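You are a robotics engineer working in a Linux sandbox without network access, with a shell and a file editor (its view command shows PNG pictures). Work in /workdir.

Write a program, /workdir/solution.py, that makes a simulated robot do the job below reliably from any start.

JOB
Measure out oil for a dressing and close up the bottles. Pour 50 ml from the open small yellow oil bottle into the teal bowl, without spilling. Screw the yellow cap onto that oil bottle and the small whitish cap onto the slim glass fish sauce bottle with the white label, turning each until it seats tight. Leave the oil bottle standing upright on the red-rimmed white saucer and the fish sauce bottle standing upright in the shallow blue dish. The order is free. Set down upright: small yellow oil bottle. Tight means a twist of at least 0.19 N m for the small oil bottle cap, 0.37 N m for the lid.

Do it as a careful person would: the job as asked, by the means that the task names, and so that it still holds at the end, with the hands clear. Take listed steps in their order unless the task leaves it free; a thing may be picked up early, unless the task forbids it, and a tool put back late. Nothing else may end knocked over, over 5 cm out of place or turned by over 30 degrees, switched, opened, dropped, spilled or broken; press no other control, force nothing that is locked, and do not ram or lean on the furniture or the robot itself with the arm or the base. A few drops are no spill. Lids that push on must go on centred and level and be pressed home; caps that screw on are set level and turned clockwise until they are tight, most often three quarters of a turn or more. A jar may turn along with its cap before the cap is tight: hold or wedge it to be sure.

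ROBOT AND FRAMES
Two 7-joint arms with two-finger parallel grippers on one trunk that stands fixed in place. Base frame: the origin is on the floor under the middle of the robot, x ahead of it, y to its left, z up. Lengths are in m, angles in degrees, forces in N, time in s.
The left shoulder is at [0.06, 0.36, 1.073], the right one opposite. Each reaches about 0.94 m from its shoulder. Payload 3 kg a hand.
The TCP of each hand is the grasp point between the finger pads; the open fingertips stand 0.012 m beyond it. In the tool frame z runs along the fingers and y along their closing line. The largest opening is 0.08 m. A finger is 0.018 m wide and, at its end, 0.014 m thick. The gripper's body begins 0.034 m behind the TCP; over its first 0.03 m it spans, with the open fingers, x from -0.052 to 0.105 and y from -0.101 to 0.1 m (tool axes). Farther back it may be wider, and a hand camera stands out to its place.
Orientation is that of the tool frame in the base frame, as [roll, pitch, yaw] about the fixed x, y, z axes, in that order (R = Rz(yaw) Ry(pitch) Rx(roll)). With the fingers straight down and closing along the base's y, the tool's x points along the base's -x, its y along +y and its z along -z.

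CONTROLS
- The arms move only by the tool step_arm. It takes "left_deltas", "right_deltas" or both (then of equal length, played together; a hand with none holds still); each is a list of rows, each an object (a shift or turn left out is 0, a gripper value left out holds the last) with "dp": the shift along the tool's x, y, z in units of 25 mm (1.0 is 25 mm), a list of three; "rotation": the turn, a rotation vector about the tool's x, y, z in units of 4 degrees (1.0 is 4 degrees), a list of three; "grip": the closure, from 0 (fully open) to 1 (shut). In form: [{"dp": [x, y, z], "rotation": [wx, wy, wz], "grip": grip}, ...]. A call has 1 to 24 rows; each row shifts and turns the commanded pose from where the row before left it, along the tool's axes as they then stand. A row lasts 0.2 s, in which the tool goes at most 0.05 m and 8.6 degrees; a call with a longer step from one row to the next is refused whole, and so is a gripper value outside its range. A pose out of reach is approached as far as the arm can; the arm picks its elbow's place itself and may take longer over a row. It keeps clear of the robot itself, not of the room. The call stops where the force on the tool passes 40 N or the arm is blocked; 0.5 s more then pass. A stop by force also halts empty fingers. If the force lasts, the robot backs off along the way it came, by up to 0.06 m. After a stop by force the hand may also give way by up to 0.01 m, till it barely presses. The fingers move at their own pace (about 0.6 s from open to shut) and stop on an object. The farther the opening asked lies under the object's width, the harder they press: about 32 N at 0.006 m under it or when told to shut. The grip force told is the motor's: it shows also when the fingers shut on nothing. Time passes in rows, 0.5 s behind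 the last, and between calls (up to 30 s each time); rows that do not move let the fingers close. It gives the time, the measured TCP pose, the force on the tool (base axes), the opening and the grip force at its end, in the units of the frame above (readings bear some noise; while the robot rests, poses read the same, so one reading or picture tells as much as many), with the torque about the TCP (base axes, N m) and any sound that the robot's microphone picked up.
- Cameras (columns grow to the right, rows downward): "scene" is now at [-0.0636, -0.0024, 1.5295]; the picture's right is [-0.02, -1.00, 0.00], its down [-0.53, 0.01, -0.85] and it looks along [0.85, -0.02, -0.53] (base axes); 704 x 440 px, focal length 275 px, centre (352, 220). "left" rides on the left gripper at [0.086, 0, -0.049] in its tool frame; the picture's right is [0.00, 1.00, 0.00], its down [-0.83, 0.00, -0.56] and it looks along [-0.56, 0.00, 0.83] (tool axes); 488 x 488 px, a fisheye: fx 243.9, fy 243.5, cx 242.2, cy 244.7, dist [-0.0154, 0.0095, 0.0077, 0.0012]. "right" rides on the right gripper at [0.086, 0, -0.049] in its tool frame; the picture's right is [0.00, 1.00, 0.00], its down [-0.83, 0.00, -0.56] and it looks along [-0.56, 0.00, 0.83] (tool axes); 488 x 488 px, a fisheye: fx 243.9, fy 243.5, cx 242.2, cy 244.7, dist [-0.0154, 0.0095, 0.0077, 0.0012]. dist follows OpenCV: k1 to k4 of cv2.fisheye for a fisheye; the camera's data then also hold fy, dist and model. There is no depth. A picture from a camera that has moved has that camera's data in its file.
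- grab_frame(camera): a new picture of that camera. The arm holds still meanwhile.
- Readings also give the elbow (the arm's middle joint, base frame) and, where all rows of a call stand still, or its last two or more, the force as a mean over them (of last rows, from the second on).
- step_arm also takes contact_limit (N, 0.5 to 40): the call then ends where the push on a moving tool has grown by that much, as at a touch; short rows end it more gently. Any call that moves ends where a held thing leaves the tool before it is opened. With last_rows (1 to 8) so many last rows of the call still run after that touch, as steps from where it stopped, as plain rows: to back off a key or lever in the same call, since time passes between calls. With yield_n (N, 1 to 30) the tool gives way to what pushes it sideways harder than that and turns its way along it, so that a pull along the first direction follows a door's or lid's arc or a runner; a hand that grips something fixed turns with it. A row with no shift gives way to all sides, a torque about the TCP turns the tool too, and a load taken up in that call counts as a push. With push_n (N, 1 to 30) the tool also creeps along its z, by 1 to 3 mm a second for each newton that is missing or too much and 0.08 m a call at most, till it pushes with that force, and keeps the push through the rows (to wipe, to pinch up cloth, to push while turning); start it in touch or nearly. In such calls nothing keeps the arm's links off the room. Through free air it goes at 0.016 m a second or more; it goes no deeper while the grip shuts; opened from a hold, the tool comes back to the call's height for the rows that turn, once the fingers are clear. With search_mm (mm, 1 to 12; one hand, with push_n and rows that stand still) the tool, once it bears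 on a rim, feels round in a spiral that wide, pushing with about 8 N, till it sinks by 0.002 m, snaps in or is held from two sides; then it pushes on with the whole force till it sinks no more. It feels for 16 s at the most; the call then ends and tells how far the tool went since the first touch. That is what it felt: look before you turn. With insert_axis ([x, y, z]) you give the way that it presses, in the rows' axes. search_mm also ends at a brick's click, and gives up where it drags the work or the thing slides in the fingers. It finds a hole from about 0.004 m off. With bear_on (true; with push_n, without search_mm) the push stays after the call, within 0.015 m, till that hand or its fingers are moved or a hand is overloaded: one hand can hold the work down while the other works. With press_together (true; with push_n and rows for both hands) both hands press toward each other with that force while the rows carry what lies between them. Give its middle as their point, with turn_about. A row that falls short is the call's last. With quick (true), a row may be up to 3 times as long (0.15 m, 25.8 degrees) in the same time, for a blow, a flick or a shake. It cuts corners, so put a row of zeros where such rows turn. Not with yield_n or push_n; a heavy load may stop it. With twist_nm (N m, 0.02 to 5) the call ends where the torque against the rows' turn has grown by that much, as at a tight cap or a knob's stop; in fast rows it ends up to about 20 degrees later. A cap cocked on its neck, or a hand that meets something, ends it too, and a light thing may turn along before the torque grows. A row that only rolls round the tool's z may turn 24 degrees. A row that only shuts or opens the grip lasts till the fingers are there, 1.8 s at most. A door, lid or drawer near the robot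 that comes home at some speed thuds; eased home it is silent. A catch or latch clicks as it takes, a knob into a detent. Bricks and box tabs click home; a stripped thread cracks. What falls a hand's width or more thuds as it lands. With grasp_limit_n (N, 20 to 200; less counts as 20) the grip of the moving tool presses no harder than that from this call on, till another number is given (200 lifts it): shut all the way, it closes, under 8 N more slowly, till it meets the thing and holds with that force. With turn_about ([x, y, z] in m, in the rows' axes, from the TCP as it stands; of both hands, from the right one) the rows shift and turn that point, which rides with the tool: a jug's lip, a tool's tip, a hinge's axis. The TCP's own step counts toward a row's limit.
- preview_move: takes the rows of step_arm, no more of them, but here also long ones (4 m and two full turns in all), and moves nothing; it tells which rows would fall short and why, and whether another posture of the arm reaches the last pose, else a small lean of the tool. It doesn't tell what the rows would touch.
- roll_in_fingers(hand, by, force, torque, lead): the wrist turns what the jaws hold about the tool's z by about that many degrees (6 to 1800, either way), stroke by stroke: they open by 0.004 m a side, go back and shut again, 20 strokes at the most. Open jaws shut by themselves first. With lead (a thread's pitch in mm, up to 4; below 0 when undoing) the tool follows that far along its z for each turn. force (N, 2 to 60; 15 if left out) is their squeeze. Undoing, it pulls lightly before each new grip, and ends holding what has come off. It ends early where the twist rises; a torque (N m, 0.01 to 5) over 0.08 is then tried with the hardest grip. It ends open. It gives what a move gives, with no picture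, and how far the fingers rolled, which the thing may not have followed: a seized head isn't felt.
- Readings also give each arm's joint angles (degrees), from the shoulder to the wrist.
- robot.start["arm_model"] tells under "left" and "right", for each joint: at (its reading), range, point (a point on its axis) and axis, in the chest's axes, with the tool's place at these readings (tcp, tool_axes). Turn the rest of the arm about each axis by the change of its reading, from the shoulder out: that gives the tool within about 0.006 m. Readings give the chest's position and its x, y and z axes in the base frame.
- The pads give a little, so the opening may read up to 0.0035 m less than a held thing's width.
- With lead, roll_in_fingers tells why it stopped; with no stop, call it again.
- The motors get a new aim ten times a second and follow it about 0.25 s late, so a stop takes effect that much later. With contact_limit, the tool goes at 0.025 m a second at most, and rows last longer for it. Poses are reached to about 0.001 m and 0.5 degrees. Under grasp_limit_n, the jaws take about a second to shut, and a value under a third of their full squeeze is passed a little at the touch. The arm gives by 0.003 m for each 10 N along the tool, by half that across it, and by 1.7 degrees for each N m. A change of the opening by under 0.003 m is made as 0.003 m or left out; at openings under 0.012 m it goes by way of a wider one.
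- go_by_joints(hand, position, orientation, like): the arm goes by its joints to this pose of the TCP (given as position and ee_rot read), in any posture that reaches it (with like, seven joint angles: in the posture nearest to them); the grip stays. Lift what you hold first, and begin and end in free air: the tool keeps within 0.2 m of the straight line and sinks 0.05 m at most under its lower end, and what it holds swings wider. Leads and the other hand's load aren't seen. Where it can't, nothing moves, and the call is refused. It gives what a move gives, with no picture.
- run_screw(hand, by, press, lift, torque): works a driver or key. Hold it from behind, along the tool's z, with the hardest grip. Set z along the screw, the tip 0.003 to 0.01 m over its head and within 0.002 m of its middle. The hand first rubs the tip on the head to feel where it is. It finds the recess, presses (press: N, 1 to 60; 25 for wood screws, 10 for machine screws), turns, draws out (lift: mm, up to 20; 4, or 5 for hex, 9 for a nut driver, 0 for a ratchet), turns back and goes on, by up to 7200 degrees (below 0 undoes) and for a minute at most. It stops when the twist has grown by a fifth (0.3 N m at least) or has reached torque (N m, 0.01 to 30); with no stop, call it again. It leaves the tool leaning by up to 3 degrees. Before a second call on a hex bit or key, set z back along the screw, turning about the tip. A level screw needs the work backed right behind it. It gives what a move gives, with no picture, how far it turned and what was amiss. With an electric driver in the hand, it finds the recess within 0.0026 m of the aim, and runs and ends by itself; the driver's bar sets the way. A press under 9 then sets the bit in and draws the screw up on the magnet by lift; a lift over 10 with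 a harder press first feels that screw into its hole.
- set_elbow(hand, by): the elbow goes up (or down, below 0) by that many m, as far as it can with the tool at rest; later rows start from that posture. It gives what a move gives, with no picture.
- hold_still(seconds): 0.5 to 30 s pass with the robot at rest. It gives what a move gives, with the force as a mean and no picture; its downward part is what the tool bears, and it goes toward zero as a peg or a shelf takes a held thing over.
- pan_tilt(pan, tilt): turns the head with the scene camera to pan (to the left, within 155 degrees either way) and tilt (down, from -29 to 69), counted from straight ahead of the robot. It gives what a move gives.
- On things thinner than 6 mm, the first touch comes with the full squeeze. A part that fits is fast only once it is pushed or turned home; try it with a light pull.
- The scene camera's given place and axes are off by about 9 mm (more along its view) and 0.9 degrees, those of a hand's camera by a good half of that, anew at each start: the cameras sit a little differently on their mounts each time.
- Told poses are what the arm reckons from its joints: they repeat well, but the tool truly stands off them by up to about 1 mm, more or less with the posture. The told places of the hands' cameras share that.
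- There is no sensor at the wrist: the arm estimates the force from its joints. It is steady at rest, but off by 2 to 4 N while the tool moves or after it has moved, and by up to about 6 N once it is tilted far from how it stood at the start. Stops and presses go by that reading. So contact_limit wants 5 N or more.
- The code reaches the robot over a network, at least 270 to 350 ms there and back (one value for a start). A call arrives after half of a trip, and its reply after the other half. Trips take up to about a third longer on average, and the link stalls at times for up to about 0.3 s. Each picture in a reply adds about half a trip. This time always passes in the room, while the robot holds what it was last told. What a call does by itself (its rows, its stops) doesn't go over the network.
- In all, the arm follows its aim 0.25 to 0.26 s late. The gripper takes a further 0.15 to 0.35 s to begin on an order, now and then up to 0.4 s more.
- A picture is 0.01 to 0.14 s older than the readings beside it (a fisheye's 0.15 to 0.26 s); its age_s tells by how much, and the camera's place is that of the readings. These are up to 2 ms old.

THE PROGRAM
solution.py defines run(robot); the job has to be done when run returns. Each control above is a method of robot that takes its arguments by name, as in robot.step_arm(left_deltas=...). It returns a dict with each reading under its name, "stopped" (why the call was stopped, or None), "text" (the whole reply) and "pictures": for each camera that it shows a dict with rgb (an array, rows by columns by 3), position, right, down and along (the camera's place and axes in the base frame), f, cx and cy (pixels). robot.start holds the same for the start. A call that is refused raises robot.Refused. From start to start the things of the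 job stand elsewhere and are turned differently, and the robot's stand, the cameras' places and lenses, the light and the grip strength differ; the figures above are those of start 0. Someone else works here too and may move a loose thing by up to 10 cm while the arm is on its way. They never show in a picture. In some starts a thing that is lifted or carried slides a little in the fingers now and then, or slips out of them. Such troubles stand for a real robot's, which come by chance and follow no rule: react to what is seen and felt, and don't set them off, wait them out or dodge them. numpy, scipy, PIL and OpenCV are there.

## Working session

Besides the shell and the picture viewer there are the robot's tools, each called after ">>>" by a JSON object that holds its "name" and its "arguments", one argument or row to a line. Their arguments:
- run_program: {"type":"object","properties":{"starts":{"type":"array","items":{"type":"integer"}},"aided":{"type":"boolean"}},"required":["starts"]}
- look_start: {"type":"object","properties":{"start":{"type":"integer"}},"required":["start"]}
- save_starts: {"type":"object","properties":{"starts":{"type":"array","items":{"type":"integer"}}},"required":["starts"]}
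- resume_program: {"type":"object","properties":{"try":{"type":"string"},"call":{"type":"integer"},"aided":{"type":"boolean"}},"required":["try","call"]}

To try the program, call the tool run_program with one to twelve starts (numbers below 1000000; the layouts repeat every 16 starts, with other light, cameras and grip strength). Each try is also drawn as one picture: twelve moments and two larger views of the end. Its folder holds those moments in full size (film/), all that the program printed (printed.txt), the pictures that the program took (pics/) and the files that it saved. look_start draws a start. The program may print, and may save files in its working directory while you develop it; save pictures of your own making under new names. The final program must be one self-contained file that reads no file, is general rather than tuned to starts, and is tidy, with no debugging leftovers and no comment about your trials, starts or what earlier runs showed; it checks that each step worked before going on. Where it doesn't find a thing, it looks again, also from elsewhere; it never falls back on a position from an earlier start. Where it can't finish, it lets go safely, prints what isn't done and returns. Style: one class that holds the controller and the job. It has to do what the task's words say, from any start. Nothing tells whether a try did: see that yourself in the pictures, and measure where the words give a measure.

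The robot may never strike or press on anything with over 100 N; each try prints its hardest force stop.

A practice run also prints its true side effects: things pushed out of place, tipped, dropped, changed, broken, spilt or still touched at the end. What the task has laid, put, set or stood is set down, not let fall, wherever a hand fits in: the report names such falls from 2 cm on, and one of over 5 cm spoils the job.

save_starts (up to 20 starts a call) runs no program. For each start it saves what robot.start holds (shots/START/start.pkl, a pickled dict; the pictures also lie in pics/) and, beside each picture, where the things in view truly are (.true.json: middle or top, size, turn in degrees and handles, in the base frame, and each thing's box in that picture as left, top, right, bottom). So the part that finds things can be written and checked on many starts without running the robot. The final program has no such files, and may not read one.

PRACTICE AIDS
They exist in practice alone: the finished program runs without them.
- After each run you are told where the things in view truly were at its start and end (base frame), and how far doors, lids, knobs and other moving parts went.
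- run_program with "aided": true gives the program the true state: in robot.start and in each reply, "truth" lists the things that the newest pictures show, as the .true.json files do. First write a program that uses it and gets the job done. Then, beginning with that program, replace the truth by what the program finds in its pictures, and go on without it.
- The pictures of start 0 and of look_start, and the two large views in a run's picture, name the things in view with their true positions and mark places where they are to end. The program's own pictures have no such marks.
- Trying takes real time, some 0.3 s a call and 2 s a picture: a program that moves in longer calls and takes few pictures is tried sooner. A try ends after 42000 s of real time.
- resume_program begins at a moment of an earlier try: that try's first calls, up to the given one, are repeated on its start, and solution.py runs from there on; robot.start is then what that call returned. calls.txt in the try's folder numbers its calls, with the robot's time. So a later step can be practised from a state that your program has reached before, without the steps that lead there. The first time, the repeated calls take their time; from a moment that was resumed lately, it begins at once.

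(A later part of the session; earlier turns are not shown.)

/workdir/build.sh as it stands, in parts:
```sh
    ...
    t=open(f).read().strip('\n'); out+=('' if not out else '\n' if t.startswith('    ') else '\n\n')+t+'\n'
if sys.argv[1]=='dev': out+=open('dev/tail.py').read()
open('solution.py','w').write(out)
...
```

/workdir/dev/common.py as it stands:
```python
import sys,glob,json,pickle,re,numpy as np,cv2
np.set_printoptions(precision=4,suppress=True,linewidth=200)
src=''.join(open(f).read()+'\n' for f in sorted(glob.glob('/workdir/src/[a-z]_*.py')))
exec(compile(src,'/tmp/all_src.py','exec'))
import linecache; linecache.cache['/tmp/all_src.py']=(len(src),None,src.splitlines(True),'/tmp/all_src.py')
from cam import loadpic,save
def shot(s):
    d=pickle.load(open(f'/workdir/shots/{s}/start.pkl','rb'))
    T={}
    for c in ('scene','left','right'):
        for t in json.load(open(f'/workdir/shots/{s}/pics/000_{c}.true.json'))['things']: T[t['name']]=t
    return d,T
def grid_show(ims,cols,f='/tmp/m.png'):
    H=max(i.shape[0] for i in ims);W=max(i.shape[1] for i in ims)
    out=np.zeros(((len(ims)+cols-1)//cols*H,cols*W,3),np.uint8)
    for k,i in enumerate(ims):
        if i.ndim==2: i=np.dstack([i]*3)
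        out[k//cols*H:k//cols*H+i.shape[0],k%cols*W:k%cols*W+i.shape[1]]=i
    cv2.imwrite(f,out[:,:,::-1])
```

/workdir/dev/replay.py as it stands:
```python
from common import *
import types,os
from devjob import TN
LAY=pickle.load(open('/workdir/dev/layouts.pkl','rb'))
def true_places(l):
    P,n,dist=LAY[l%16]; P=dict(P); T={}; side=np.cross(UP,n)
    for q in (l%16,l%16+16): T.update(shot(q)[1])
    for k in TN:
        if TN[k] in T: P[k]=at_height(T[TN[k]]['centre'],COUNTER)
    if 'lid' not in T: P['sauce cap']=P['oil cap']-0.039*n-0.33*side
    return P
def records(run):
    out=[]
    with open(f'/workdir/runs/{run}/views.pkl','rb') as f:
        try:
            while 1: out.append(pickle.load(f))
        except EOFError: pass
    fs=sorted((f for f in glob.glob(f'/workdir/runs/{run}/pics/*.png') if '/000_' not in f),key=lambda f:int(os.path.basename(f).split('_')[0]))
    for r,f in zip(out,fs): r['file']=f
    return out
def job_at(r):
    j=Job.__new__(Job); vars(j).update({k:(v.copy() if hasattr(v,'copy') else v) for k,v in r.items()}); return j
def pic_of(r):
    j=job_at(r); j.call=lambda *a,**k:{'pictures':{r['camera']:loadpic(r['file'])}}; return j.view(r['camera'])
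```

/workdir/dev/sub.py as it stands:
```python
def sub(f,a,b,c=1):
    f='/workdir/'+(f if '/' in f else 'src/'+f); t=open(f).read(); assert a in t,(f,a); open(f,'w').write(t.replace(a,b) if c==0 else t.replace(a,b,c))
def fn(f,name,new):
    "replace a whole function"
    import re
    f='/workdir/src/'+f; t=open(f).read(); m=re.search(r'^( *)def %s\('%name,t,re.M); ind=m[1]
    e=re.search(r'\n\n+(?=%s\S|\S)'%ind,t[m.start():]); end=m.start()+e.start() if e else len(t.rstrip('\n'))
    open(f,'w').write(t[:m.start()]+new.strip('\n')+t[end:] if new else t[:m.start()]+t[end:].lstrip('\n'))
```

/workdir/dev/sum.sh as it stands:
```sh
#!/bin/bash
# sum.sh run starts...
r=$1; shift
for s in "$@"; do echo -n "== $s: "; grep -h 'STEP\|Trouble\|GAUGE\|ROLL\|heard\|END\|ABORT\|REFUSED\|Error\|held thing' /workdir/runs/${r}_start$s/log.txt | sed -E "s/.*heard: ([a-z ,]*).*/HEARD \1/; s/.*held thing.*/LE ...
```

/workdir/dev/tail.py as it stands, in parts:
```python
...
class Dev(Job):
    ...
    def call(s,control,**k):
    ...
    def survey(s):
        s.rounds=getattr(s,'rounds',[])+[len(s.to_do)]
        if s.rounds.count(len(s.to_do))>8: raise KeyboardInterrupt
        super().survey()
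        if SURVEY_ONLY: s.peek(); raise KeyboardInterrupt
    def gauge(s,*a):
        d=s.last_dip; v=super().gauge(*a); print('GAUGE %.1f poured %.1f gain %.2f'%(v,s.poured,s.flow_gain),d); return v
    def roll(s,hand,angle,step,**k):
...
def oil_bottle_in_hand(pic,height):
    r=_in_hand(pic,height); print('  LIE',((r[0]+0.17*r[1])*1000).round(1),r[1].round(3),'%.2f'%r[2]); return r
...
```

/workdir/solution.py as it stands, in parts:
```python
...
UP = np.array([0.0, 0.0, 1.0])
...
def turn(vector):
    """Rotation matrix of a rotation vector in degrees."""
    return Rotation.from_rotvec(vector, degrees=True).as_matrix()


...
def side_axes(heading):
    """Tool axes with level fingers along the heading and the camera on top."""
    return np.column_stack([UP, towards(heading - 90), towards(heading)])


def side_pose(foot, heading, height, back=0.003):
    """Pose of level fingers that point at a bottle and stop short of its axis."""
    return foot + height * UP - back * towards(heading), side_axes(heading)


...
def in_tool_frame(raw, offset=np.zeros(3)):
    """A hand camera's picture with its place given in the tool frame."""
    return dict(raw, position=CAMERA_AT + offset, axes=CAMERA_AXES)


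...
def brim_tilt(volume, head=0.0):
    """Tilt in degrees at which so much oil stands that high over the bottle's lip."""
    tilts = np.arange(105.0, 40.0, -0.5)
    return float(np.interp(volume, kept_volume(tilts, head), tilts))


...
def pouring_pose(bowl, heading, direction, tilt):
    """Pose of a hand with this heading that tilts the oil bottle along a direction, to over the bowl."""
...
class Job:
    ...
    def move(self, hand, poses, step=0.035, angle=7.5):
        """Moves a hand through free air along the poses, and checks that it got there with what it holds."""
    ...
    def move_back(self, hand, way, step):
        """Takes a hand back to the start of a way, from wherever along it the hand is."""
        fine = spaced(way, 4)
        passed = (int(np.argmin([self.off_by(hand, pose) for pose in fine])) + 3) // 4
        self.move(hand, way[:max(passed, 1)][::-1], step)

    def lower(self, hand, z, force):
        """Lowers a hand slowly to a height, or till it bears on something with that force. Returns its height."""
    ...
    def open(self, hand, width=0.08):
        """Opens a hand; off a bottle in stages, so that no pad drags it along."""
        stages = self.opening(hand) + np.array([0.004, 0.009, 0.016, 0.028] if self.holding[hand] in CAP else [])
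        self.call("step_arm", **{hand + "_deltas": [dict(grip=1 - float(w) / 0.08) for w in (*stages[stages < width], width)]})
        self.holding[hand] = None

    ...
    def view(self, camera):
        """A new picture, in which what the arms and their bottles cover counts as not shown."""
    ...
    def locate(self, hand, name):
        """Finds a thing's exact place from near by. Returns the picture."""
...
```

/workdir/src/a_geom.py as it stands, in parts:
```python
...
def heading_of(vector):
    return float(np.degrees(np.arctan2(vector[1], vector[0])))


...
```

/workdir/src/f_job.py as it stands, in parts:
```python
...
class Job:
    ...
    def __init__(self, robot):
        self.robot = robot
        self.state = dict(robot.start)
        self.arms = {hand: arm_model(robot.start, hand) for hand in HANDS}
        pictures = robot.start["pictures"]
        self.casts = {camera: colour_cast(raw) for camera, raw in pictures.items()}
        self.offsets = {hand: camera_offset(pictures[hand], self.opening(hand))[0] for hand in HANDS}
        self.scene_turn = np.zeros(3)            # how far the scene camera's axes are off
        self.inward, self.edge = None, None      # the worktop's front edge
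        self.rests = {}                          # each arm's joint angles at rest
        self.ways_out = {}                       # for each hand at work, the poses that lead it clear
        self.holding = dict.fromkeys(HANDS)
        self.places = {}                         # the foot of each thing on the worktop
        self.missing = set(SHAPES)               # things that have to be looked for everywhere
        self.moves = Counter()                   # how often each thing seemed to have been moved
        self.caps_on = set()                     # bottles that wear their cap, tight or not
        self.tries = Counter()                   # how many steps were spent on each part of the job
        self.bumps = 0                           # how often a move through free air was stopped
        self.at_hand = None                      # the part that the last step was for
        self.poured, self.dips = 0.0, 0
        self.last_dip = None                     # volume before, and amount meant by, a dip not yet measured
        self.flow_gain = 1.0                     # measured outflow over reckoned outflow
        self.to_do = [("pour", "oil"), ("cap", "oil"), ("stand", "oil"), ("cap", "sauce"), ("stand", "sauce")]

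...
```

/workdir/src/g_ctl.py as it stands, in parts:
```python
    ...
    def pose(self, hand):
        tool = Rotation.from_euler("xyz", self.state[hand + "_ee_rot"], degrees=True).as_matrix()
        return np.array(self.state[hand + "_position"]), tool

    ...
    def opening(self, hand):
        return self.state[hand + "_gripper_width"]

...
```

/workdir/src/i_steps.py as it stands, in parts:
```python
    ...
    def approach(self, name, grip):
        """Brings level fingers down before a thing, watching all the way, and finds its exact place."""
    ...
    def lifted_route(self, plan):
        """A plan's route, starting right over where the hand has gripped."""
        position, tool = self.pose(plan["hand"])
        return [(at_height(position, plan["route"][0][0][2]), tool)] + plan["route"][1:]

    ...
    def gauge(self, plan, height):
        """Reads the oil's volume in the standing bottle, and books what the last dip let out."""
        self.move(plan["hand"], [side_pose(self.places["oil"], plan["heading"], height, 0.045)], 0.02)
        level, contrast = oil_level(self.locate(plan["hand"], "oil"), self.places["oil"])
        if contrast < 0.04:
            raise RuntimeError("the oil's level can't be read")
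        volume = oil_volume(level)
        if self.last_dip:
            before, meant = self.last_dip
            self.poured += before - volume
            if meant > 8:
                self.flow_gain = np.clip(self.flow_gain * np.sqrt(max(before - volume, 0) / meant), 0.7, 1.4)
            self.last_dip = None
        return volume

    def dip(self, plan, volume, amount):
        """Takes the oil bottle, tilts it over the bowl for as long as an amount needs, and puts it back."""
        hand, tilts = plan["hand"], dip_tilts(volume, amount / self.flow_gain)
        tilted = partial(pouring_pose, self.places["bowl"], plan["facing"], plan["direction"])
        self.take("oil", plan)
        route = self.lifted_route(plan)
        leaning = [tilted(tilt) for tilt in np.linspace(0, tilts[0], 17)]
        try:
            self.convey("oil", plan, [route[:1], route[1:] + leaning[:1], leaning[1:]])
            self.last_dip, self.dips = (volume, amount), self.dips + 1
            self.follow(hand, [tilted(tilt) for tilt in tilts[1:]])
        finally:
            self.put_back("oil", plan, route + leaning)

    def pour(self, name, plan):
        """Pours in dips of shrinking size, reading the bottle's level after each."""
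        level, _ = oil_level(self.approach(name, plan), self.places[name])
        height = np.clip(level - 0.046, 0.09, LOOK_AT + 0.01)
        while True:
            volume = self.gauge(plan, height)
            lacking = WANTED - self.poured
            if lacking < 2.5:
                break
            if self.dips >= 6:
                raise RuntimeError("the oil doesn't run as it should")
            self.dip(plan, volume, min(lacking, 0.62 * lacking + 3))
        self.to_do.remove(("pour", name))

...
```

>>> {"name": "run_program", "arguments": {
  "starts": [1,2,4,5,10,11,12,13,14,15,19,23],
  "aided": true
}}

```text
start 1: the program ran to its end; ended at 698 s after 498 calls; force stops 0; side effects: none; picture: runs/019_start1/film.png
truly, at the start (base frame, m): fish sauce bottle middle [0.623, -0.043, 1.004], turned 110.0 degrees; shallow dish middle [0.687, -0.32, 0.935], turned 140.0 degrees; small oil bottle middle [0.835, 0.169, 1.043], turned 11.0 degrees; cheese bowl middle [0.844, -0.04, 0.948], turned -95.0 degrees; saucer middle [0.843, 0.361, 0.927], turned -127.0 degrees
truly, at the end (base frame, m): fish sauce bottle middle [0.687, -0.318, 1.008], turned 115.0 degrees; shallow dish middle [0.687, -0.32, 0.935], turned 140.0 degrees; small oil bottle middle [0.843, 0.362, 1.047], turned 13.0 degrees; cheese bowl middle [0.844, -0.04, 0.948], turned -95.0 degrees; saucer middle [0.843, 0.361, 0.927], turned -127.0 degrees; lid middle [0.687, -0.318, 1.087], turned 143.0 degrees; small oil bottle cap middle [0.843, 0.362, 1.166], turned -156.0 degrees
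truly, parts that move: blender high button slides from 0 (shut) to 4 (open) mm: -0 at the start, -0 to -0 on the way, -0 at the end; blender pulse button slides from 0 (shut) to 4 (open) mm: -0 at the start, -0 to -0 on the way, -0 at the end; back left burner knob turns from 0 (shut) to 180 (open) degrees: 0 at the start, 0 to 0 on the way, 0 at the end; front left burner knob turns from 0 (shut) to 180 (open) degrees: 0 at the start, 0 to 0 on the way, 0 at the end; oven knob turns from 0 (shut) to 240 (open) degrees: 0 at the start, 0 to 0 on the way, 0 at the end; blender medium button slides from 0 (shut) to 4 (open) mm: -0 at the start, -0 to -0 on the way, -0 at the end; blender low button slides from 0 (shut) to 4 (open) mm: -0 at the start, -0 to -0 on the way, -0 at the end; blender off button slides from 0 (shut) to 4 (open) mm: -0 at the start, -0 to -0 on the way, -0 at the end
52

start 2: the program ran to its end; ended at 834 s after 592 calls; force stops 0; side effects: none; picture: runs/019_start2/film.png
truly, at the start (base frame, m): fish sauce bottle middle [0.633, -0.029, 1.004], turned 2.0 degrees; shallow dish middle [0.818, -0.28, 0.935], turned 66.0 degrees; small oil bottle middle [0.817, 0.15, 1.043], turned 25.0 degrees; cheese bowl middle [0.802, -0.024, 0.948], turned -131.0 degrees; saucer middle [0.733, 0.399, 0.927], turned 85.0 degrees; lid middle [0.674, -0.112, 0.929], turned -92.0 degrees; small oil bottle cap middle [0.727, 0.217, 0.927], turned -92.0 degrees
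truly, at the end (base frame, m): fish sauce bottle middle [0.819, -0.275, 1.008], turned -16.0 degrees; shallow dish middle [0.818, -0.28, 0.935], turned 66.0 degrees; small oil bottle middle [0.733, 0.399, 1.047], turned 20.0 degrees; cheese bowl middle [0.802, -0.024, 0.948], turned -131.0 degrees; saucer middle [0.733, 0.399, 0.927], turned 85.0 degrees; small oil bottle cap middle [0.733, 0.399, 1.166], turned -160.0 degrees
truly, parts that move: back left burner knob turns from 0 (shut) to 180 (open) degrees: 0 at the start, 0 to 0 on the way, 0 at the end; front left burner knob turns from 0 (shut) to 180 (open) degrees: 0 at the start, 0 to 0 on the way, 0 at the end; oven knob turns from 0 (shut) to 240 (open) degrees: 0 at the start, 0 to 0 on the way, 0 at the end; blender pulse button slides from 0 (shut) to 4 (open) mm: -0 at the start, -0 to -0 on the way, -0 at the end; blender high button slides from 0 (shut) to 4 (open) mm: -0 at the start, -0 to -0 on the way, -0 at the end; blender medium button slides from 0 (shut) to 4 (open) mm: -0 at the start, -0 to -0 on the way, -0 at the end; blender low button slides from 0 (shut) to 4 (open) mm: -0 at the start, -0 to -0 on the way, -0 at the end; blender off button slides from 0 (shut) to 4 (open) mm: -0 at the start, -0 to -0 on the way, -0 at the end
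48

start 4: the program ran to its end; ended at 648 s after 455 calls; force stops 0; side effects: none; picture: runs/019_start4/film.png
truly, at the start (base frame, m): fish sauce bottle middle [0.625, -0.229, 1.004], turned -83.0 degrees; shallow dish middle [0.814, -0.201, 0.935], turned 130.0 degrees; small oil bottle middle [0.787, 0.186, 1.043], turned -78.0 degrees; cheese bowl middle [0.807, 0.047, 0.948], turned -86.0 degrees; saucer middle [0.624, 0.559, 0.927], turned 38.0 degrees; small oil bottle cap middle [0.662, 0.231, 0.927], turned -86.0 degrees; tall tub lid middle [0.998, 0.167, 1.196], turned -86.0 degrees; lid middle [0.648, -0.101, 0.929], turned -86.0 degrees; small blue glass middle [0.999, 0.283, 1.514], turned -86.0 degrees
truly, at the end (base frame, m): fish sauce bottle middle [0.813, -0.203, 1.008], turned -113.0 degrees; shallow dish middle [0.814, -0.201, 0.935], turned 130.0 degrees; small oil bottle middle [0.624, 0.56, 1.047], turned -95.0 degrees; cheese bowl middle [0.807, 0.047, 0.948], turned -86.0 degrees; saucer middle [0.624, 0.559, 0.927], turned 38.0 degrees; small oil bottle cap middle [0.624, 0.56, 1.166], turned -171.0 degrees
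truly, parts that move: igniter button slides from 0 (shut) to 4 (open) mm: -0 at the start, -0 to -0 on the way, -0 at the end; back left burner knob turns from 0 (shut) to 180 (open) degrees: 0 at the start, 0 to 0 on the way, 0 at the end; front left burner knob turns from 0 (shut) to 180 (open) degrees: 0 at the start, 0 to 0 on the way, 0 at the end; blender pulse button slides from 0 (shut) to 4 (open) mm: -0 at the start, -0 to -0 on the way, -0 at the end; blender high button slides from 0 (shut) to 4 (open) mm: -0 at the start, -0 to -0 on the way, -0 at the end; blender medium button slides from 0 (shut) to 4 (open) mm: -0 at the start, -0 to -0 on the way, -0 at the end; blender low button slides from 0 (shut) to 4 (open) mm: -0 at the start, -0 to -0 on the way, -0 at the end; blender off button slides from 0 (shut) to 4 (open) mm: -0 at the start, -0 to -0 on the way, -0 at the end
57

start 5: the program ran to its end; ended at 382 s after 290 calls; force stops 0; side effects: cheese bowl tipped; spilled 25 ml or g; cheese bowl was pushed out of place; something was spilt; picture: runs/019_start5/film.png
truly, at the start (base frame, m): fish sauce bottle middle [0.621, -0.296, 1.004], turned 97.0 degrees; shallow dish middle [0.797, -0.278, 0.935], turned -83.0 degrees; small oil bottle middle [0.666, 0.057, 1.043], turned -161.0 degrees; cheese bowl middle [0.836, 0.071, 0.948], turned 0.0 degrees; saucer middle [0.832, 0.481, 0.927], turned -64.0 degrees
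truly, at the end (base frame, m): fish sauce bottle middle [0.621, -0.296, 1.004], turned 97.0 degrees; shallow dish middle [0.797, -0.278, 0.935], turned -83.0 degrees; small oil bottle middle [0.746, 0.065, 1.047], turned -170.0 degrees; cheese bowl middle [0.818, 0.076, 0.973], turned -55.0 degrees; saucer middle [0.832, 0.481, 0.927], turned -64.0 degrees
25 pouroil capoil standoil capsauce standsauce

start 10: the program ran to its end; ended at 214 s after 135 calls; force stops 0; side effects: none; picture: runs/019_start10/film.png
truly, at the start (base frame, m): fish sauce bottle middle [0.568, 0.352, 1.004], turned -53.0 degrees; shallow dish middle [0.759, 0.218, 0.935], turned -89.0 degrees; small oil bottle middle [0.581, 0.652, 1.043], turned -55.0 degrees; cheese bowl middle [0.721, 0.509, 0.948], turned 35.0 degrees; saucer middle [0.497, 0.948, 0.927], turned -34.0 degrees
truly, at the end (base frame, m): fish sauce bottle middle [0.568, 0.352, 1.004], turned -53.0 degrees; shallow dish middle [0.759, 0.218, 0.935], turned -89.0 degrees; small oil bottle middle [0.582, 0.654, 1.043], turned -58.0 degrees; cheese bowl middle [0.721, 0.509, 0.948], turned 35.0 degrees; saucer middle [0.497, 0.948, 0.927], turned -34.0 degrees; small oil bottle cap middle [0.466, 0.614, 0.927], turned -51.0 degrees
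truly, parts that move: back left burner knob turns from 0 (shut) to 180 (open) degrees: 0 at the start, 0 to 0 on the way, 0 at the end
51 capoil standoil capsauce standsauce

start 11: the program ran to its end; ended at 1055 s after 617 calls; force stops 0; side effects: none; picture: runs/019_start11/film.png
truly, at the start (base frame, m): fish sauce bottle middle [0.509, 0.324, 1.004], turned -96.0 degrees; shallow dish middle [0.798, 0.268, 0.935], turned -128.0 degrees; small oil bottle middle [0.49, 0.625, 1.043], turned -9.0 degrees; cheese bowl middle [0.655, 0.391, 0.948], turned 121.0 degrees; saucer middle [0.49, 0.842, 0.927], turned -64.0 degrees
truly, at the end (base frame, m): fish sauce bottle middle [0.363, 0.501, 1.004], turned -53.0 degrees; shallow dish middle [0.798, 0.268, 0.935], turned -128.0 degrees; small oil bottle middle [0.545, 0.301, 1.043], turned 6.0 degrees; cheese bowl middle [0.655, 0.391, 0.948], turned 121.0 degrees; saucer middle [0.49, 0.842, 0.927], turned -64.0 degrees; small oil bottle cap middle [0.545, 0.301, 1.162], turned 99.0 degrees; storage box lid middle [0.898, 0.499, 1.134], turned -50.0 degrees; annatto tub lid middle [0.837, 0.572, 1.191], turned -50.0 degrees; annatto tub middle [0.837, 0.572, 1.163], turned -50.0 degrees
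truly, parts that move: back left burner knob turns from 0 (shut) to 180 (open) degrees: 0 at the start, 0 to 0 on the way, 0 at the end; front left burner knob turns from 0 (shut) to 180 (open) degrees: 0 at the start, 0 to 0 on the way, 0 at the end; igniter button slides from 0 (shut) to 4 (open) mm: -0 at the start, -0 to -0 on the way, -0 at the end
55 standoil standsauce

start 12: the program ran to its end; ended at 829 s after 575 calls; force stops 0; side effects: none; picture: runs/019_start12/film.png
truly, at the start (base frame, m): fish sauce bottle middle [0.692, 0.032, 1.004], turned 142.0 degrees; shallow dish middle [0.76, -0.235, 0.935], turned 16.0 degrees; small oil bottle middle [0.665, 0.138, 1.043], turned 145.0 degrees; cheese bowl middle [0.797, 0.063, 0.948], turned -86.0 degrees; saucer middle [0.861, 0.402, 0.927], turned -8.0 degrees; lid middle [0.636, -0.083, 0.929], turned -86.0 degrees; small oil bottle cap middle [0.655, 0.249, 0.927], turned -86.0 degrees
truly, at the end (base frame, m): fish sauce bottle middle [0.759, -0.233, 1.008], turned 127.0 degrees; shallow dish middle [0.76, -0.235, 0.935], turned 16.0 degrees; small oil bottle middle [0.86, 0.403, 1.047], turned 162.0 degrees; cheese bowl middle [0.8, 0.061, 0.948], turned -85.0 degrees; saucer middle [0.861, 0.402, 0.927], turned -8.0 degrees; lid middle [0.759, -0.233, 1.087], turned 146.0 degrees; small oil bottle cap middle [0.86, 0.403, 1.166], turned -106.0 degrees
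truly, parts that move: blender pulse button slides from 0 (shut) to 4 (open) mm: -0 at the start, -0 to -0 on the way, -0 at the end; blender high button slides from 0 (shut) to 4 (open) mm: -0 at the start, -0 to -0 on the way, -0 at the end; blender medium button slides from 0 (shut) to 4 (open) mm: -0 at the start, -0 to -0 on the way, -0 at the end; blender rotor turns from 0 (shut) to 360 (open) degrees: -0 at the start, -0 to -0 on the way, -0 at the end; blender low button slides from 0 (shut) to 4 (open) mm: -0 at the start, -0 to -0 on the way, -0 at the end; blender off button slides from 0 (shut) to 4 (open) mm: -0 at the start, -0 to -0 on the way, -0 at the end; back left burner knob turns from 0 (shut) to 180 (open) degrees: 0 at the start, 0 to 0 on the way, 0 at the end; front left burner knob turns from 0 (shut) to 180 (open) degrees: 0 at the start, 0 to 0 on the way, 0 at the end
49

start 13: the program ran to its end; ended at 928 s after 613 calls; force stops 0; side effects: none; picture: runs/019_start13/film.png
truly, at the start (base frame, m): fish sauce bottle middle [0.586, -0.214, 1.004], turned 2.0 degrees; shallow dish middle [0.763, -0.315, 0.935], turned 21.0 degrees; small oil bottle middle [0.785, 0.052, 1.043], turned 4.0 degrees; cheese bowl middle [0.69, -0.082, 0.948], turned 154.0 degrees; saucer middle [0.671, 0.412, 0.927], turned 165.0 degrees
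truly, at the end (base frame, m): fish sauce bottle middle [0.765, -0.312, 1.008], turned -7.0 degrees; shallow dish middle [0.763, -0.315, 0.935], turned 21.0 degrees; small oil bottle middle [0.67, 0.413, 1.047], turned 18.0 degrees; cheese bowl middle [0.69, -0.082, 0.948], turned 154.0 degrees; saucer middle [0.671, 0.412, 0.927], turned 165.0 degrees; small oil bottle cap middle [0.67, 0.413, 1.166], turned -78.0 degrees; lid middle [0.765, -0.312, 1.087], turned -79.0 degrees
truly, parts that move: blender pulse button slides from 0 (shut) to 4 (open) mm: -0 at the start, -0 to -0 on the way, -0 at the end; blender high button slides from 0 (shut) to 4 (open) mm: -0 at the start, -0 to -0 on the way, -0 at the end; blender medium button slides from 0 (shut) to 4 (open) mm: -0 at the start, -0 to -0 on the way, -0 at the end; blender low button slides from 0 (shut) to 4 (open) mm: -0 at the start, -0 to -0 on the way, -0 at the end; blender off button slides from 0 (shut) to 4 (open) mm: -0 at the start, -0 to -0 on the way, -0 at the end; blender rotor turns from 0 (shut) to 360 (open) degrees: -0 at the start, -0 to -0 on the way, -0 at the end; igniter button slides from 0 (shut) to 4 (open) mm: -0 at the start, -0 to -0 on the way, -0 at the end; back left burner knob turns from 0 (shut) to 180 (open) degrees: 0 at the start, 0 to 0 on the way, 0 at the end
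49

start 14: the program ran to its end; ended at 594 s after 411 calls; force stops 0; side effects: none; picture: runs/019_start14/film.png
truly, at the start (base frame, m): fish sauce bottle middle [0.588, -0.081, 1.004], turned -93.0 degrees; shallow dish middle [0.79, -0.104, 0.935], turned 71.0 degrees; small oil bottle middle [0.568, 0.171, 1.043], turned -42.0 degrees; cheese bowl middle [0.771, 0.144, 0.948], turned -83.0 degrees; saucer middle [0.803, 0.613, 0.927], turned 43.0 degrees; lid middle [0.618, -0.011, 0.929], turned -83.0 degrees
truly, at the end (base frame, m): fish sauce bottle middle [0.79, -0.102, 1.008], turned -125.0 degrees; shallow dish middle [0.79, -0.104, 0.935], turned 71.0 degrees; small oil bottle middle [0.801, 0.609, 1.047], turned 8.0 degrees; cheese bowl middle [0.771, 0.144, 0.948], turned -83.0 degrees; saucer middle [0.803, 0.613, 0.927], turned 43.0 degrees; small oil bottle cap middle [0.801, 0.609, 1.166], turned -90.0 degrees
truly, parts that move: blender pulse button slides from 0 (shut) to 4 (open) mm: -0 at the start, -0 to -0 on the way, -0 at the end; blender high button slides from 0 (shut) to 4 (open) mm: -0 at the start, -0 to -0 on the way, -0 at the end; blender medium button slides from 0 (shut) to 4 (open) mm: -0 at the start, -0 to -0 on the way, -0 at the end; blender low button slides from 0 (shut) to 4 (open) mm: -0 at the start, -0 to -0 on the way, -0 at the end; blender rotor turns from 0 (shut) to 360 (open) degrees: -0 at the start, -0 to -0 on the way, -0 at the end; blender off button slides from 0 (shut) to 4 (open) mm: -0 at the start, -0 to -0 on the way, -0 at the end; igniter button slides from 0 (shut) to 4 (open) mm: -0 at the start, -0 to -0 on the way, -0 at the end; back left burner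 knob turns from 0 (shut) to 180 (open) degrees: 0 at the start, 0 to 0 on the way, 0 at the end
51

start 15: the program ran to its end; ended at 604 s after 429 calls; force stops 0; side effects: none; picture: runs/019_start15/film.png
truly, at the start (base frame, m): fish sauce bottle middle [0.659, 0.118, 1.004], turned -73.0 degrees; shallow dish middle [0.828, -0.122, 0.935], turned -170.0 degrees; small oil bottle middle [0.793, 0.232, 1.043], turned -61.0 degrees; cheese bowl middle [0.858, 0.06, 0.948], turned 17.0 degrees; saucer middle [0.705, 0.454, 0.927], turned 27.0 degrees; lid middle [0.691, -0.065, 0.929], turned -84.0 degrees; small oil bottle cap middle [0.699, 0.268, 0.927], turned -84.0 degrees
truly, at the end (base frame, m): fish sauce bottle middle [0.827, -0.118, 1.008], turned -71.0 degrees; shallow dish middle [0.828, -0.122, 0.935], turned -170.0 degrees; small oil bottle middle [0.703, 0.456, 1.047], turned -52.0 degrees; cheese bowl middle [0.858, 0.06, 0.948], turned 17.0 degrees; saucer middle [0.705, 0.454, 0.927], turned 27.0 degrees; small oil bottle cap middle [0.703, 0.456, 1.166], turned -143.0 degrees
truly, parts that move: igniter button slides from 0 (shut) to 4 (open) mm: -0 at the start, -0 to -0 on the way, -0 at the end; back left burner knob turns from 0 (shut) to 180 (open) degrees: 0 at the start, 0 to 0 on the way, 0 at the end; blender high button slides from 0 (shut) to 4 (open) mm: -0 at the start, -0 to -0 on the way, -0 at the end; blender pulse button slides from 0 (shut) to 4 (open) mm: -0 at the start, -0 to -0 on the way, -0 at the end; blender medium button slides from 0 (shut) to 4 (open) mm: -0 at the start, -0 to -0 on the way, -0 at the end; blender rotor turns from 0 (shut) to 360 (open) degrees: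 -0 at the start, -0 to -0 on the way, -0 at the end
53

start 19: the program ran to its end; ended at 724 s after 517 calls; force stops 0; side effects: none; picture: runs/019_start19/film.png
truly, at the start (base frame, m): fish sauce bottle middle [0.815, -0.049, 1.004], turned -98.0 degrees; shallow dish middle [0.888, -0.236, 0.935], turned -27.0 degrees; small oil bottle middle [0.687, 0.14, 1.043], turned 96.0 degrees; cheese bowl middle [0.86, 0.06, 0.948], turned -84.0 degrees; saucer middle [0.924, 0.457, 0.927], turned 115.0 degrees
truly, at the end (base frame, m): fish sauce bottle middle [0.888, -0.236, 1.008], turned -129.0 degrees; shallow dish middle [0.888, -0.236, 0.935], turned -27.0 degrees; small oil bottle middle [0.923, 0.459, 1.047], turned 115.0 degrees; cheese bowl middle [0.86, 0.06, 0.948], turned -84.0 degrees; saucer middle [0.924, 0.457, 0.927], turned 115.0 degrees
truly, parts that move: blender pulse button slides from 0 (shut) to 4 (open) mm: -0 at the start, -0 to -0 on the way, -0 at the end; blender high button slides from 0 (shut) to 4 (open) mm: -0 at the start, -0 to -0 on the way, -0 at the end; blender medium button slides from 0 (shut) to 4 (open) mm: -0 at the start, -0 to -0 on the way, -0 at the end; blender low button slides from 0 (shut) to 4 (open) mm: -0 at the start, -0 to -0 on the way, -0 at the end; blender rotor turns from 0 (shut) to 360 (open) degrees: -0 at the start, -0 to -0 on the way, -0 at the end; blender off button slides from 0 (shut) to 4 (open) mm: -0 at the start, -0 to -0 on the way, -0 at the end; back left burner knob turns from 0 (shut) to 180 (open) degrees: 0 at the start, 0 to 0 on the way, 0 at the end; front left burner knob turns from 0 (shut) to 180 (open) degrees: 0 at the start,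 0 to 0 on the way, 0 at the end
54

start 23: the program ran to its end; ended at 685 s after 496 calls; force stops 0; side effects: none; picture: runs/019_start23/film.png
truly, at the start (base frame, m): fish sauce bottle middle [0.657, -0.108, 1.004], turned -85.0 degrees; shallow dish middle [0.797, -0.151, 0.935], turned 32.0 degrees; small oil bottle middle [0.603, 0.101, 1.043], turned -62.0 degrees; cheese bowl middle [0.749, 0.055, 0.948], turned -80.0 degrees; saucer middle [0.74, 0.592, 0.927], turned -158.0 degrees; lid middle [0.618, -0.061, 0.929], turned -88.0 degrees; small oil bottle cap middle [0.644, 0.27, 0.927], turned -88.0 degrees
truly, at the end (base frame, m): fish sauce bottle middle [0.798, -0.148, 1.008], turned -115.0 degrees; shallow dish middle [0.797, -0.151, 0.935], turned 32.0 degrees; small oil bottle middle [0.741, 0.592, 1.047], turned -47.0 degrees; cheese bowl middle [0.749, 0.055, 0.948], turned -80.0 degrees; saucer middle [0.74, 0.592, 0.927], turned -158.0 degrees; small oil bottle cap middle [0.741, 0.592, 1.166], turned 102.0 degrees
truly, parts that move: blender pulse button slides from 0 (shut) to 4 (open) mm: -0 at the start, -0 to -0 on the way, -0 at the end; blender high button slides from 0 (shut) to 4 (open) mm: -0 at the start, -0 to -0 on the way, -0 at the end; blender medium button slides from 0 (shut) to 4 (open) mm: -0 at the start, -0 to -0 on the way, -0 at the end; blender low button slides from 0 (shut) to 4 (open) mm: -0 at the start, -0 to -0 on the way, -0 at the end; blender off button slides from 0 (shut) to 4 (open) mm: -0 at the start, -0 to -0 on the way, -0 at the end; blender rotor turns from 0 (shut) to 360 (open) degrees: -0 at the start, -0 to -0 on the way, -0 at the end; igniter button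 slides from 0 (shut) to 4 (open) mm: -0 at the start, -0 to -0 on the way, -0 at the end; back left burner knob turns from 0 (shut) to 180 (open) degrees: 0 at the start, 0 to 0 on the way, 0 at the end
51
```

```bash
cd /workdir/dev; cp -r ../src /tmp/src_v2; ./sum.sh 019 1 2 4 5 10 11 12 13 14 15 19 23 | tr '\n' ';' | sed -E 's/== /\n/g; s/carry /c-/g; s/ +/ /g; s/ r([0-9]\.[0-9])[0-9]?/ \1/g; s/ t[0-9]+//g'
```

```text
1: pour oil l 1.4 G0.0 G33.1 T:the oil bottle slid in the fingers.; pour oil l 1.4 G33.1 G47.3 G52.1; cap sauce r 0.8 R226 R30! R2!; c-sauce dish r 1.6; c-oil l 1.1 T:the oil bottle slid in the fingers.; c-oil l 1.1; cap oil l 1.1 R223 R31! R9!; c-oil saucer l 1.1 END w6051 ;
2: pour oil l 1.2 G0.0 T:the oil bottle slid in the fingers.; pour oil l 1.3 G0.0 G27.0 T:the oil bottle slid in the fingers.; pour oil l 1.2 G27.0 G47.7; c-sauce l 1.0 LEFT-TOOL T:the sauce slipped out of the left hand.; c-sauce l 1.0; cap sauce r 1.0 R222 R31! R9!; c-sauce dish r 1.6; c-oil l 1.0 T:the oil bottle slid in the fingers.; c-oil l 1.0; cap oil l 1.0 R223 R32! R6!; c-oil saucer l 1.1 END w7628 ;
4: c-sauce l 1.0; cap sauce r 1.0 R224 R32! R9!; pour oil l 0.8 G0.0 G32.7 G32.6 G56.8; c-sauce dish r 1.6; c-oil l 1.1; cap oil l 1.1 R224 R24! R17!; c-oil saucer l 1.1 END w5428 ;
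5: pour oil l 1.5 G0.0 T:the oil bottle slid in the fingers.; pour oil l 1.5 G0.0 T:the oil bottle is no longer; pour oil l 1.5 G24.5 T:the oil bottle slid in the fingers.; pour oil l 1.4 G24.5 T:the oil bottle slid in the fingers.; pour oil l 1.6 G24.5 T:the oil bottle slid in the fingers.; pour oil l 1.5 T:the oil bottle cant be made out T:not found: oil. T:not found: oil. ABORT END w3799 ;
10: pour oil l 0.6 G0.0 G24.3 G51.3; c-sauce l 0.7 T:the sauce cant be made out T:not found: sauce. T:not found: sauce. T:not found: sauce. END w3072 ;
11: pour oil l 0.6 G0.0 G26.1 T:the oil bottle slid in the fingers.; pour oil l 0.5 G26.1 G44.0 G43.5 T:the oil bottle slid in the fingers.; pour oil l 0.5 G43.5 G55.2; c-oil l 0.5; cap oil l 0.7 R228 R21! R10!; c-sauce l 0.6; shift_cap sauce cap l 0.6; c-sauce l 0.8; cap sauce l 0.8 R219 R29! R3!; c-sauce l 0.7; c-oil r 0.7; c-sauce dish l 0.7 ABORT END w8518 ;
12: pour oil l 0.8 G0.0 T:the oil bottle slid in the fingers.; pour oil l 0.7 G0.0 T:the oil bottle slid in the fingers.; pour oil l 0.7 G0.0 T:the oil bottle slid in the fingers.; pour oil l 0.7 G0.0 G31.4 G48.9; c-oil l 0.7; cap oil l 0.7 R227 R28! R7!; c-oil saucer l 1.0; c-sauce r 1.1; cap sauce r 1.1 R223 R27! R16!; c-sauce dish r 1.6 END w5921 ;
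13: pour oil l 1.3 G0.0 G8.4 G48.6; shift_cap oil cap l 1.0; c-oil l 1.0; cap oil l 1.0 T:the sauce is no longer; cap oil l 1.0 HEARD thud T:the oil cap slipped out of the left hand.; cap oil l 0.8 T:the sauce cap is no longer; cap oil l 0.8 LEFT-TOOL T:the oil cap slipped out of the left hand.; cap oil l 0.7 R224 R33! R4!; c-oil saucer l 1.1; c-sauce r 0.3; shift_cap sauce cap r 0.3; cap sauce r 0.8 R222 R32! R4!; c-sauce dish r 1.4 END w7229 ;
14: pour oil l 0.9 G0.0 G31.2 G46.3 G50.9; cap oil l 0.9 R230 R38! R2!; c-oil saucer l 1.1; c-sauce l 1.0; cap sauce r 1.0 R223 R30! R9!; c-sauce dish r 1.5 END w4999 ;
15: c-sauce r 0.8; cap sauce r 0.8 R223 R33! R4!; pour oil l 0.7 G0.0 G27.1 G52.7; c-sauce dish r 1.6; c-oil l 1.0; cap oil l 1.1 R224 R39! R2!; c-oil saucer l 1.1 END w5039 ;
19: pour oil l 1.6 G0.0 T:the oil bottle slid in the fingers.; pour oil l 1.6 T:the oil bottle is no longer; pour oil l 1.6 G0.0 G26.5 G43.3 G54.0; c-oil l 1.1; cap oil l 1.1 R225 R42! R2!; c-oil saucer l 0.8; c-sauce r 1.1; cap sauce r 1.1 R222 R34! R12!; c-sauce dish r 1.5 END w5950 ;
23: pour oil l 1.1 G0.0 T:the oil bottle slid in the fingers.; pour oil l 1.1 T:the oil bottle is no longer; pour oil l 1.2 G0.0 G37.3 G51.5; c-oil l 1.0; cap oil l 1.0 REFUSED go_by_joints was refused: it found no way there; nothing moved T:go_by_joints was refused: it found no way there; nothing moved.; cap oil l 1.0 R226 R22! R10!; c-oil saucer l 1.1; c-sauce r 1.1; cap sauce r 1.1 R222 R30! R8!; c-sauce dish r 1.2 END w5404 ;
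```

```bash
cd /workdir/runs; for r in 019_start{1,2,4,5,10,11,12,13,14,15,19,23}; do echo -n "${r#019_start} $(grep -m1 LEVEL $r/log.txt | cut -c9-14): "; awk '/ g 0\./{for(i=1;i<NF;i++) if($i=="g") f=$(i+2)} /INHAND oil \[/{ if($NF>30) printf "%s/%s@%s ",$(NF-1),$NF,f} /GAUGE/{printf "G%s(%.0f) ",$4,$NF}' $r/log.txt | tr ' ' '\n' | uniq | tr '\n' ' '; echo; done
```

```text
1 0.1618: G0.0(0) 69/69.4@18.7 G33.1(34) 67/70.8@18.5 G33.1(0) 71/70.9@19.1 G47.3(13) 71/71.5@18.8 G52.1(3) 
2 0.1400: G0.0(0) 64/72.4@17.8 65/72.4@17.8 G0.0(0) 72/72.3@18.0 G27.0(34) G27.0(0) 74/73.5@18.1 G47.7(17) 
4 0.1474: G0.0(0) 71/71.5@20.4 G32.7(34) 70/72.8@18.8 G32.6(14) 73/72.6@19.6 G56.8(14) 
5 0.1436: G0.0(0) 65/72.3@19.1 G0.0(0) 72/72.1@19.9 G24.5(34) 63/73.0@18.7 G24.5(0) 65/73.0@18.4 G24.5(0) 59/73.2@16.4 
10 0.1630: G0.0(0) 68/69.1@19.2 G24.3(34) 70/70.2@18.8 G51.3(19) 
11 0.1733: G0.0(0) 66/66.4@19.1 G26.1(34) G26.1(0) 68/68.6@18.2 G44.0(18) 67/69.7@19.1 G43.5(6) G43.5(0) 69/69.2@19.1 G55.2(6) 
12 0.1362: G0.0(0) 64/73.1@20.5 G0.0(0) 62/72.8@18.3 G0.0(0) 65/73.3@20.1 G0.0(0) 73/73.3@19.1 G31.4(34) 74/74.1@18.4 75/74.1@18.4 G48.9(15) 
13 0.1601: G0.0(0) 67/69.0@18.5 G8.4(34) 69/69.6@19.4 G48.6(29) 
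14 0.1457: G0.0(0) 72/72.1@18.6 G31.2(34) 72/72.8@19.2 G46.3(15) 73/73.4@19.7 74/73.4@19.7 G50.9(4) 
15 0.1264: G0.0(0) 73/74.1@18.7 G27.1(34) 75/74.9@18.8 G52.7(17) 
19 0.1456: G0.0(0) 61/72.0@20.5 G0.0(0) 72/72.2@21.1 G26.5(34) 73/73.0@20.4 G43.3(18) 73/73.3@20.6 G54.0(7) 
23 0.1710: G0.0(0) 57/67.0@17.4 G0.0(0) 67/67.1@20.3 G37.3(34) 70/69.5@19.9 G51.5(11) 
```

```bash
cd /workdir/dev && cat > t35.py <<'E'
from replay import *
rows=[]
for run in sys.argv[1:]:
    R=records(run); seq=[r for r in R if ('lie' in r['stack'] or r['stack'][-3] in('dip','check_lie')) and 'dip' in r['stack']]
    cur=None
    for r in seq:
        j=job_at(r); h=r['camera']; p,M=j.pose(h); t=np.degrees(np.arccos(min(1,M[2,0]))); T=r['T']['oil']
        if t<1:
            cur=(T['turn']-heading_of(M[:,2]),j.opening(h)*1000,r['state'][h+'_finger_force'],(M.T@(T['centre']-p))[2]*1000)
        elif t>30: rows.append((cur[0]%360,cur[0]%30,cur[0]%45,cur[0]%36,cur[0]%22.5,*cur[1:],t-T['tilt'],int(run.split('start')[1])))
rows=np.array(rows); np.set_printoptions(precision=1); print(rows[np.argsort(rows[:,-2])])
E
python t35.py 019_start{1,2,4,5,10,11,12,13,14,15,19,23} || python -c "
from replay import *
print(records('019_start1')[20]['T']['oil'])"
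```

```text
{'name': 'small oil bottle', 'centre': [0.835, 0.17, 1.043], 'size': [0.072, 0.069, 0.246], 'yaw': 11.0, 'tilt': 0, 'foot_top_z': [0.92, 1.166]}Traceback (most recent call last):
  File "/workdir/dev/t35.py", line 9, in <module>
    cur=(T['turn']-heading_of(M[:,2]),j.opening(h)*1000,r['state'][h+'_finger_force'],(M.T@(T['centre']-p))[2]*1000)
         ~^^^^^^^^
KeyError: 'turn'
```

```bash
cd /workdir/dev && sed -i "s/T\['turn'\]/T['yaw']/; s/cur\[0\]%360,cur\[0\]%30,cur\[0\]%45,cur\[0\]%36,cur\[0\]%22.5/(cur[0]+18)%36-18/" t35.py; sed -i 's/print(rows\[np.argsort(rows\[:,-2\])\])/print(" | ".join("%.0f %.1f %.0fN z%.1f L%.1f s%d"%tuple(r) for r in rows[np.argsort(abs(rows[:,0]))]))/' t35.py; python t35.py 019_start{1,2,4,5,10,11,12,13,14,15,19,23}; echo; python t35.py 013_start{0,1,2,3,4,6,7,8,9,12,14}
```

```text
0 61.4 19N z3.9 L0.1 s23 | -0 61.6 18N z3.3 L-0.5 s2 | -0 61.4 18N z2.2 L0.5 s1 | 0 62.4 18N z3.1 L-0.9 s12 | 0 61.1 20N z3.5 L0.3 s19 | 0 62.4 19N z3.8 L-0.4 s4 | 0 61.4 20N z2.9 L-0.5 s23 | 0 62.4 18N z4.1 L0.3 s12 | -0 61.5 18N z3.0 L0.6 s11 | 0 61.5 18N z2.2 L2.7 s11 | 0 61.5 19N z3.7 L0.2 s11 | 1 62.6 19N z3.4 L2.8 s4 | 1 62.6 19N z4.8 L0.5 s4 | -1 61.9 19N z3.9 L0.4 s11 | -2 62.0 20N z2.2 L-0.1 s1 | -4 62.4 18N z2.1 L3.8 s1 | -5 62.9 20N z1.5 L0.0 s19 | -5 63.0 18N z2.9 L0.4 s1 | 6 63.3 17N z2.7 L0.3 s2 | -6 62.7 20N z3.0 L0.2 s19 | 7 63.4 20N z3.0 L10.0 s23 | 7 63.2 19N z3.9 L11.0 s19 | 9 64.3 19N z4.3 L10.8 s12 | 9 64.5 18N z2.9 L8.3 s12 | 9 64.2 19N z4.0 L10.0 s5 | -10 64.2 19N z2.7 L0.6 s13 | 10 64.2 19N z4.5 L14.2 s5 | 10 64.4 17N z2.7 L7.4 s2 | 11 65.1 18N z3.3 L9.1 s12 | 13 64.3 18N z2.0 L0.1 s14 | 13 64.6 18N z2.7 L8.0 s5 | -14 65.1 18N z2.8 L2.0 s13 | 15 64.6 19N z3.1 L7.3 s5 | -16 64.7 19N z3.2 L-0.1 s15 | 16 64.8 19N z3.5 L0.1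 s5 | 17 64.5 19N z3.6 L-0.6 s14 | -17 64.7 18N z2.6 L1.1 s15 | 18 64.5 18N z4.7 L0.8 s14

-0 60.7 26N z2.9 L0.3 s0 | -1 59.4 24N z1.3 L0.4 s1 | -2 60.8 26N z3.1 L0.2 s0 | -2 60.1 24N z2.8 L0.6 s1 | 2 62.1 28N z3.7 L-0.4 s4 | 4 62.6 28N z3.3 L-0.4 s4 | -6 61.7 24N z2.9 L0.2 s1 | 6 60.9 26N z3.0 L-0.2 s3 | 7 63.4 23N z4.4 L0.9 s7 | 7 61.8 26N z1.9 L0.2 s3 | 7 63.4 24N z3.4 L0.0 s7 | 7 63.4 23N z5.1 L0.7 s7 | -8 63.6 25N z3.6 L-0.6 s6 | -9 63.6 24N z3.8 L0.1 s6 | -9 63.6 24N z3.4 L-0.4 s6 | -10 64.3 24N z3.0 L0.5 s8 | -10 64.3 24N z3.1 L-0.2 s8 | -10 64.5 23N z3.8 L0.3 s8 | 11 64.0 24N z3.2 L0.2 s12 | 11 64.0 24N z3.2 L0.7 s12 | 11 63.7 25N z4.1 L-0.1 s12 | -12 62.9 29N z4.5 L0.5 s9 | -12 63.1 28N z3.4 L-0.1 s9 | 12 58.9 27N z0.2 L-0.1 s2 | 13 58.1 28N z3.9 L-0.1 s14 | 15 61.0 25N z3.3 L0.6 s2
```

```bash
cd /workdir/dev && cat > x.py <<'E'
from sub import *
sub('f_job.py','''        self.last_dip = None                     # volume before, and amount meant by, a dip not yet measured
        self.flow_gain = 1.0                     # measured outflow over reckoned outflow
''','''        self.before_dip = None                   # the oil's volume before a dip that is not yet measured
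''')
sub('i_steps.py','''        if self.last_dip:
            before, meant = self.last_dip
            self.poured += before - volume
            if meant > 8:
                self.flow_gain = np.clip(self.flow_gain * np.sqrt(max(before - volume, 0) / meant), 0.7, 1.4)
            self.last_dip = None
''','''        if self.before_dip:
            self.poured, self.before_dip = self.poured + self.before_dip - volume, None
''')
sub('i_steps.py','amount / self.flow_gain','amount')
sub('i_steps.py','self.last_dip, self.dips = (volume, amount), self.dips + 1','self.before_dip, self.dips = volume, self.dips + 1')
sub('i_steps.py','min(lacking, 0.62 * lacking + 3)','min(lacking - 1.2, 0.64 * lacking + 1.5)')
sub('i_steps.py','self.dips >= 6','self.dips >= 8')
sub('dev/tail.py',"d=s.last_dip; v=super().gauge(*a); print('GAUGE %.1f poured %.1f gain %.2f'%(v,s.poured,s.flow_gain),d); return v","""v=super().gauge(*a); print('GAUGE %.1f poured %.1f'%(v,s.poured),getattr(s,'meant',0)); return v
    def dip(s,plan,volume,amount):
        s.meant=amount; super().dip(plan,volume,amount)""")
E
python x.py; cat > exp1.py <<'E'

def exp_pour(s,name,plan):
    s.approach(name,plan); hand=plan['hand']; home=s.places['oil'].copy(); vol=s.gauge(plan,0.11); top=brim_tilt(vol)-9; h0=plan['heading']
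    sign=np.sign(plan['facing']-plan['direction'])
    V=[(.088,.003,0,21),(.1,.007,0,21),(.1,.0005,0,21),(.1,.003,0,21),(.1,.003,56.5,28),(.1,.003,56.5,28)]
    for h,back,cmd,lim in V:
        s.locate(hand,'oil'); want=s.T['oil']['yaw']-10*sign; hd=h0+(want-h0+18)%36-18
        s.move(hand,[side_pose(s.places['oil'],hd,h,0.05)],0.02); s.locate(hand,'oil')
        s.move(hand,[side_pose(s.places['oil'],hd,h,b) for b in (0.045,back)],0.015)
        s.call('step_arm',**{hand+'_deltas':[dict(grip=1-cmd/80),{},{}]},grasp_limit_n=lim); s.holding[hand]='oil'
        route=s.lifted_route(plan); lean=[pouring_pose(s.places['bowl'],plan['facing'],plan['direction'],t) for t in np.linspace(0,top,17)]
        s.move(hand,route[:1],0.02); s.view(hand); p,M=s.pose(hand); T=s.T['oil']
        info='%.0f/%.0f/%d r%.0f %.1f %.0fN z%.1f'%(h*1000,back*1000,lim,sign*((T['yaw']-hd+18)%36-18),1000*s.opening(hand),s.state[hand+'_finger_force'],(M.T@(T['centre']-p))[2]*1000)
        s.move(hand,route[1:]+lean,0.02); pic=s.view(hand); oil_bottle_in_hand(in_tool_frame(pic,s.offsets[hand]),h)
        lag=np.degrees(np.arccos(s.pose(hand)[1][2,0]))-s.T['oil']['tilt']
        s.move_back(hand,route+lean,0.02); s.view(hand); t=s.T['oil']['tilt']
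        print('EXP',info,'L%.0f,%d'%(lag,t))
        p,M=side_pose(home,hd,h,back); M2=M@turn([0,-t,0])
        s.move(hand,[(p+0.02*UP,M2)],0.015); s.lower(hand,p[2]-0.005,7); s.open(hand); s.places['oil']=home.copy()
        s.move(hand,[side_pose(home,hd,h,0.05)],0.015)
    raise KeyboardInterrupt
Dev.pour=exp_pour
E
cd ..; ./build.sh dev; cat dev/exp1.py >> solution.py; sed -i 's/len(s.to_do))>8/len(s.to_do))>2/' solution.py; python -c "
from solution import *
print((side_axes(0)@turn([0,-10,0]))[:,2])"; grep -h "STEP pour" runs/019_start*/log.txt | sed -E "s/.*'facing': ([-0-9.]+), 'direction': ([-0-9.]+).*/\1 \2/" | awk '{printf "%d ",$1-$2}'
```

```text
1680 solution.py
[ 0.9848  0.     -0.1736]
35 35 48 -35 -35 -35 35 35 35 35 35 35 34 35 35 35 35 35 35 35 35 35 35 35 35 35 35 35 35 
```

```bash
cd /workdir; sed -i "s/sign=np.sign(plan\['facing'\]-plan\['direction'\])/sign=1/" solution.py dev/exp1.py
```

```text
(no output)
```

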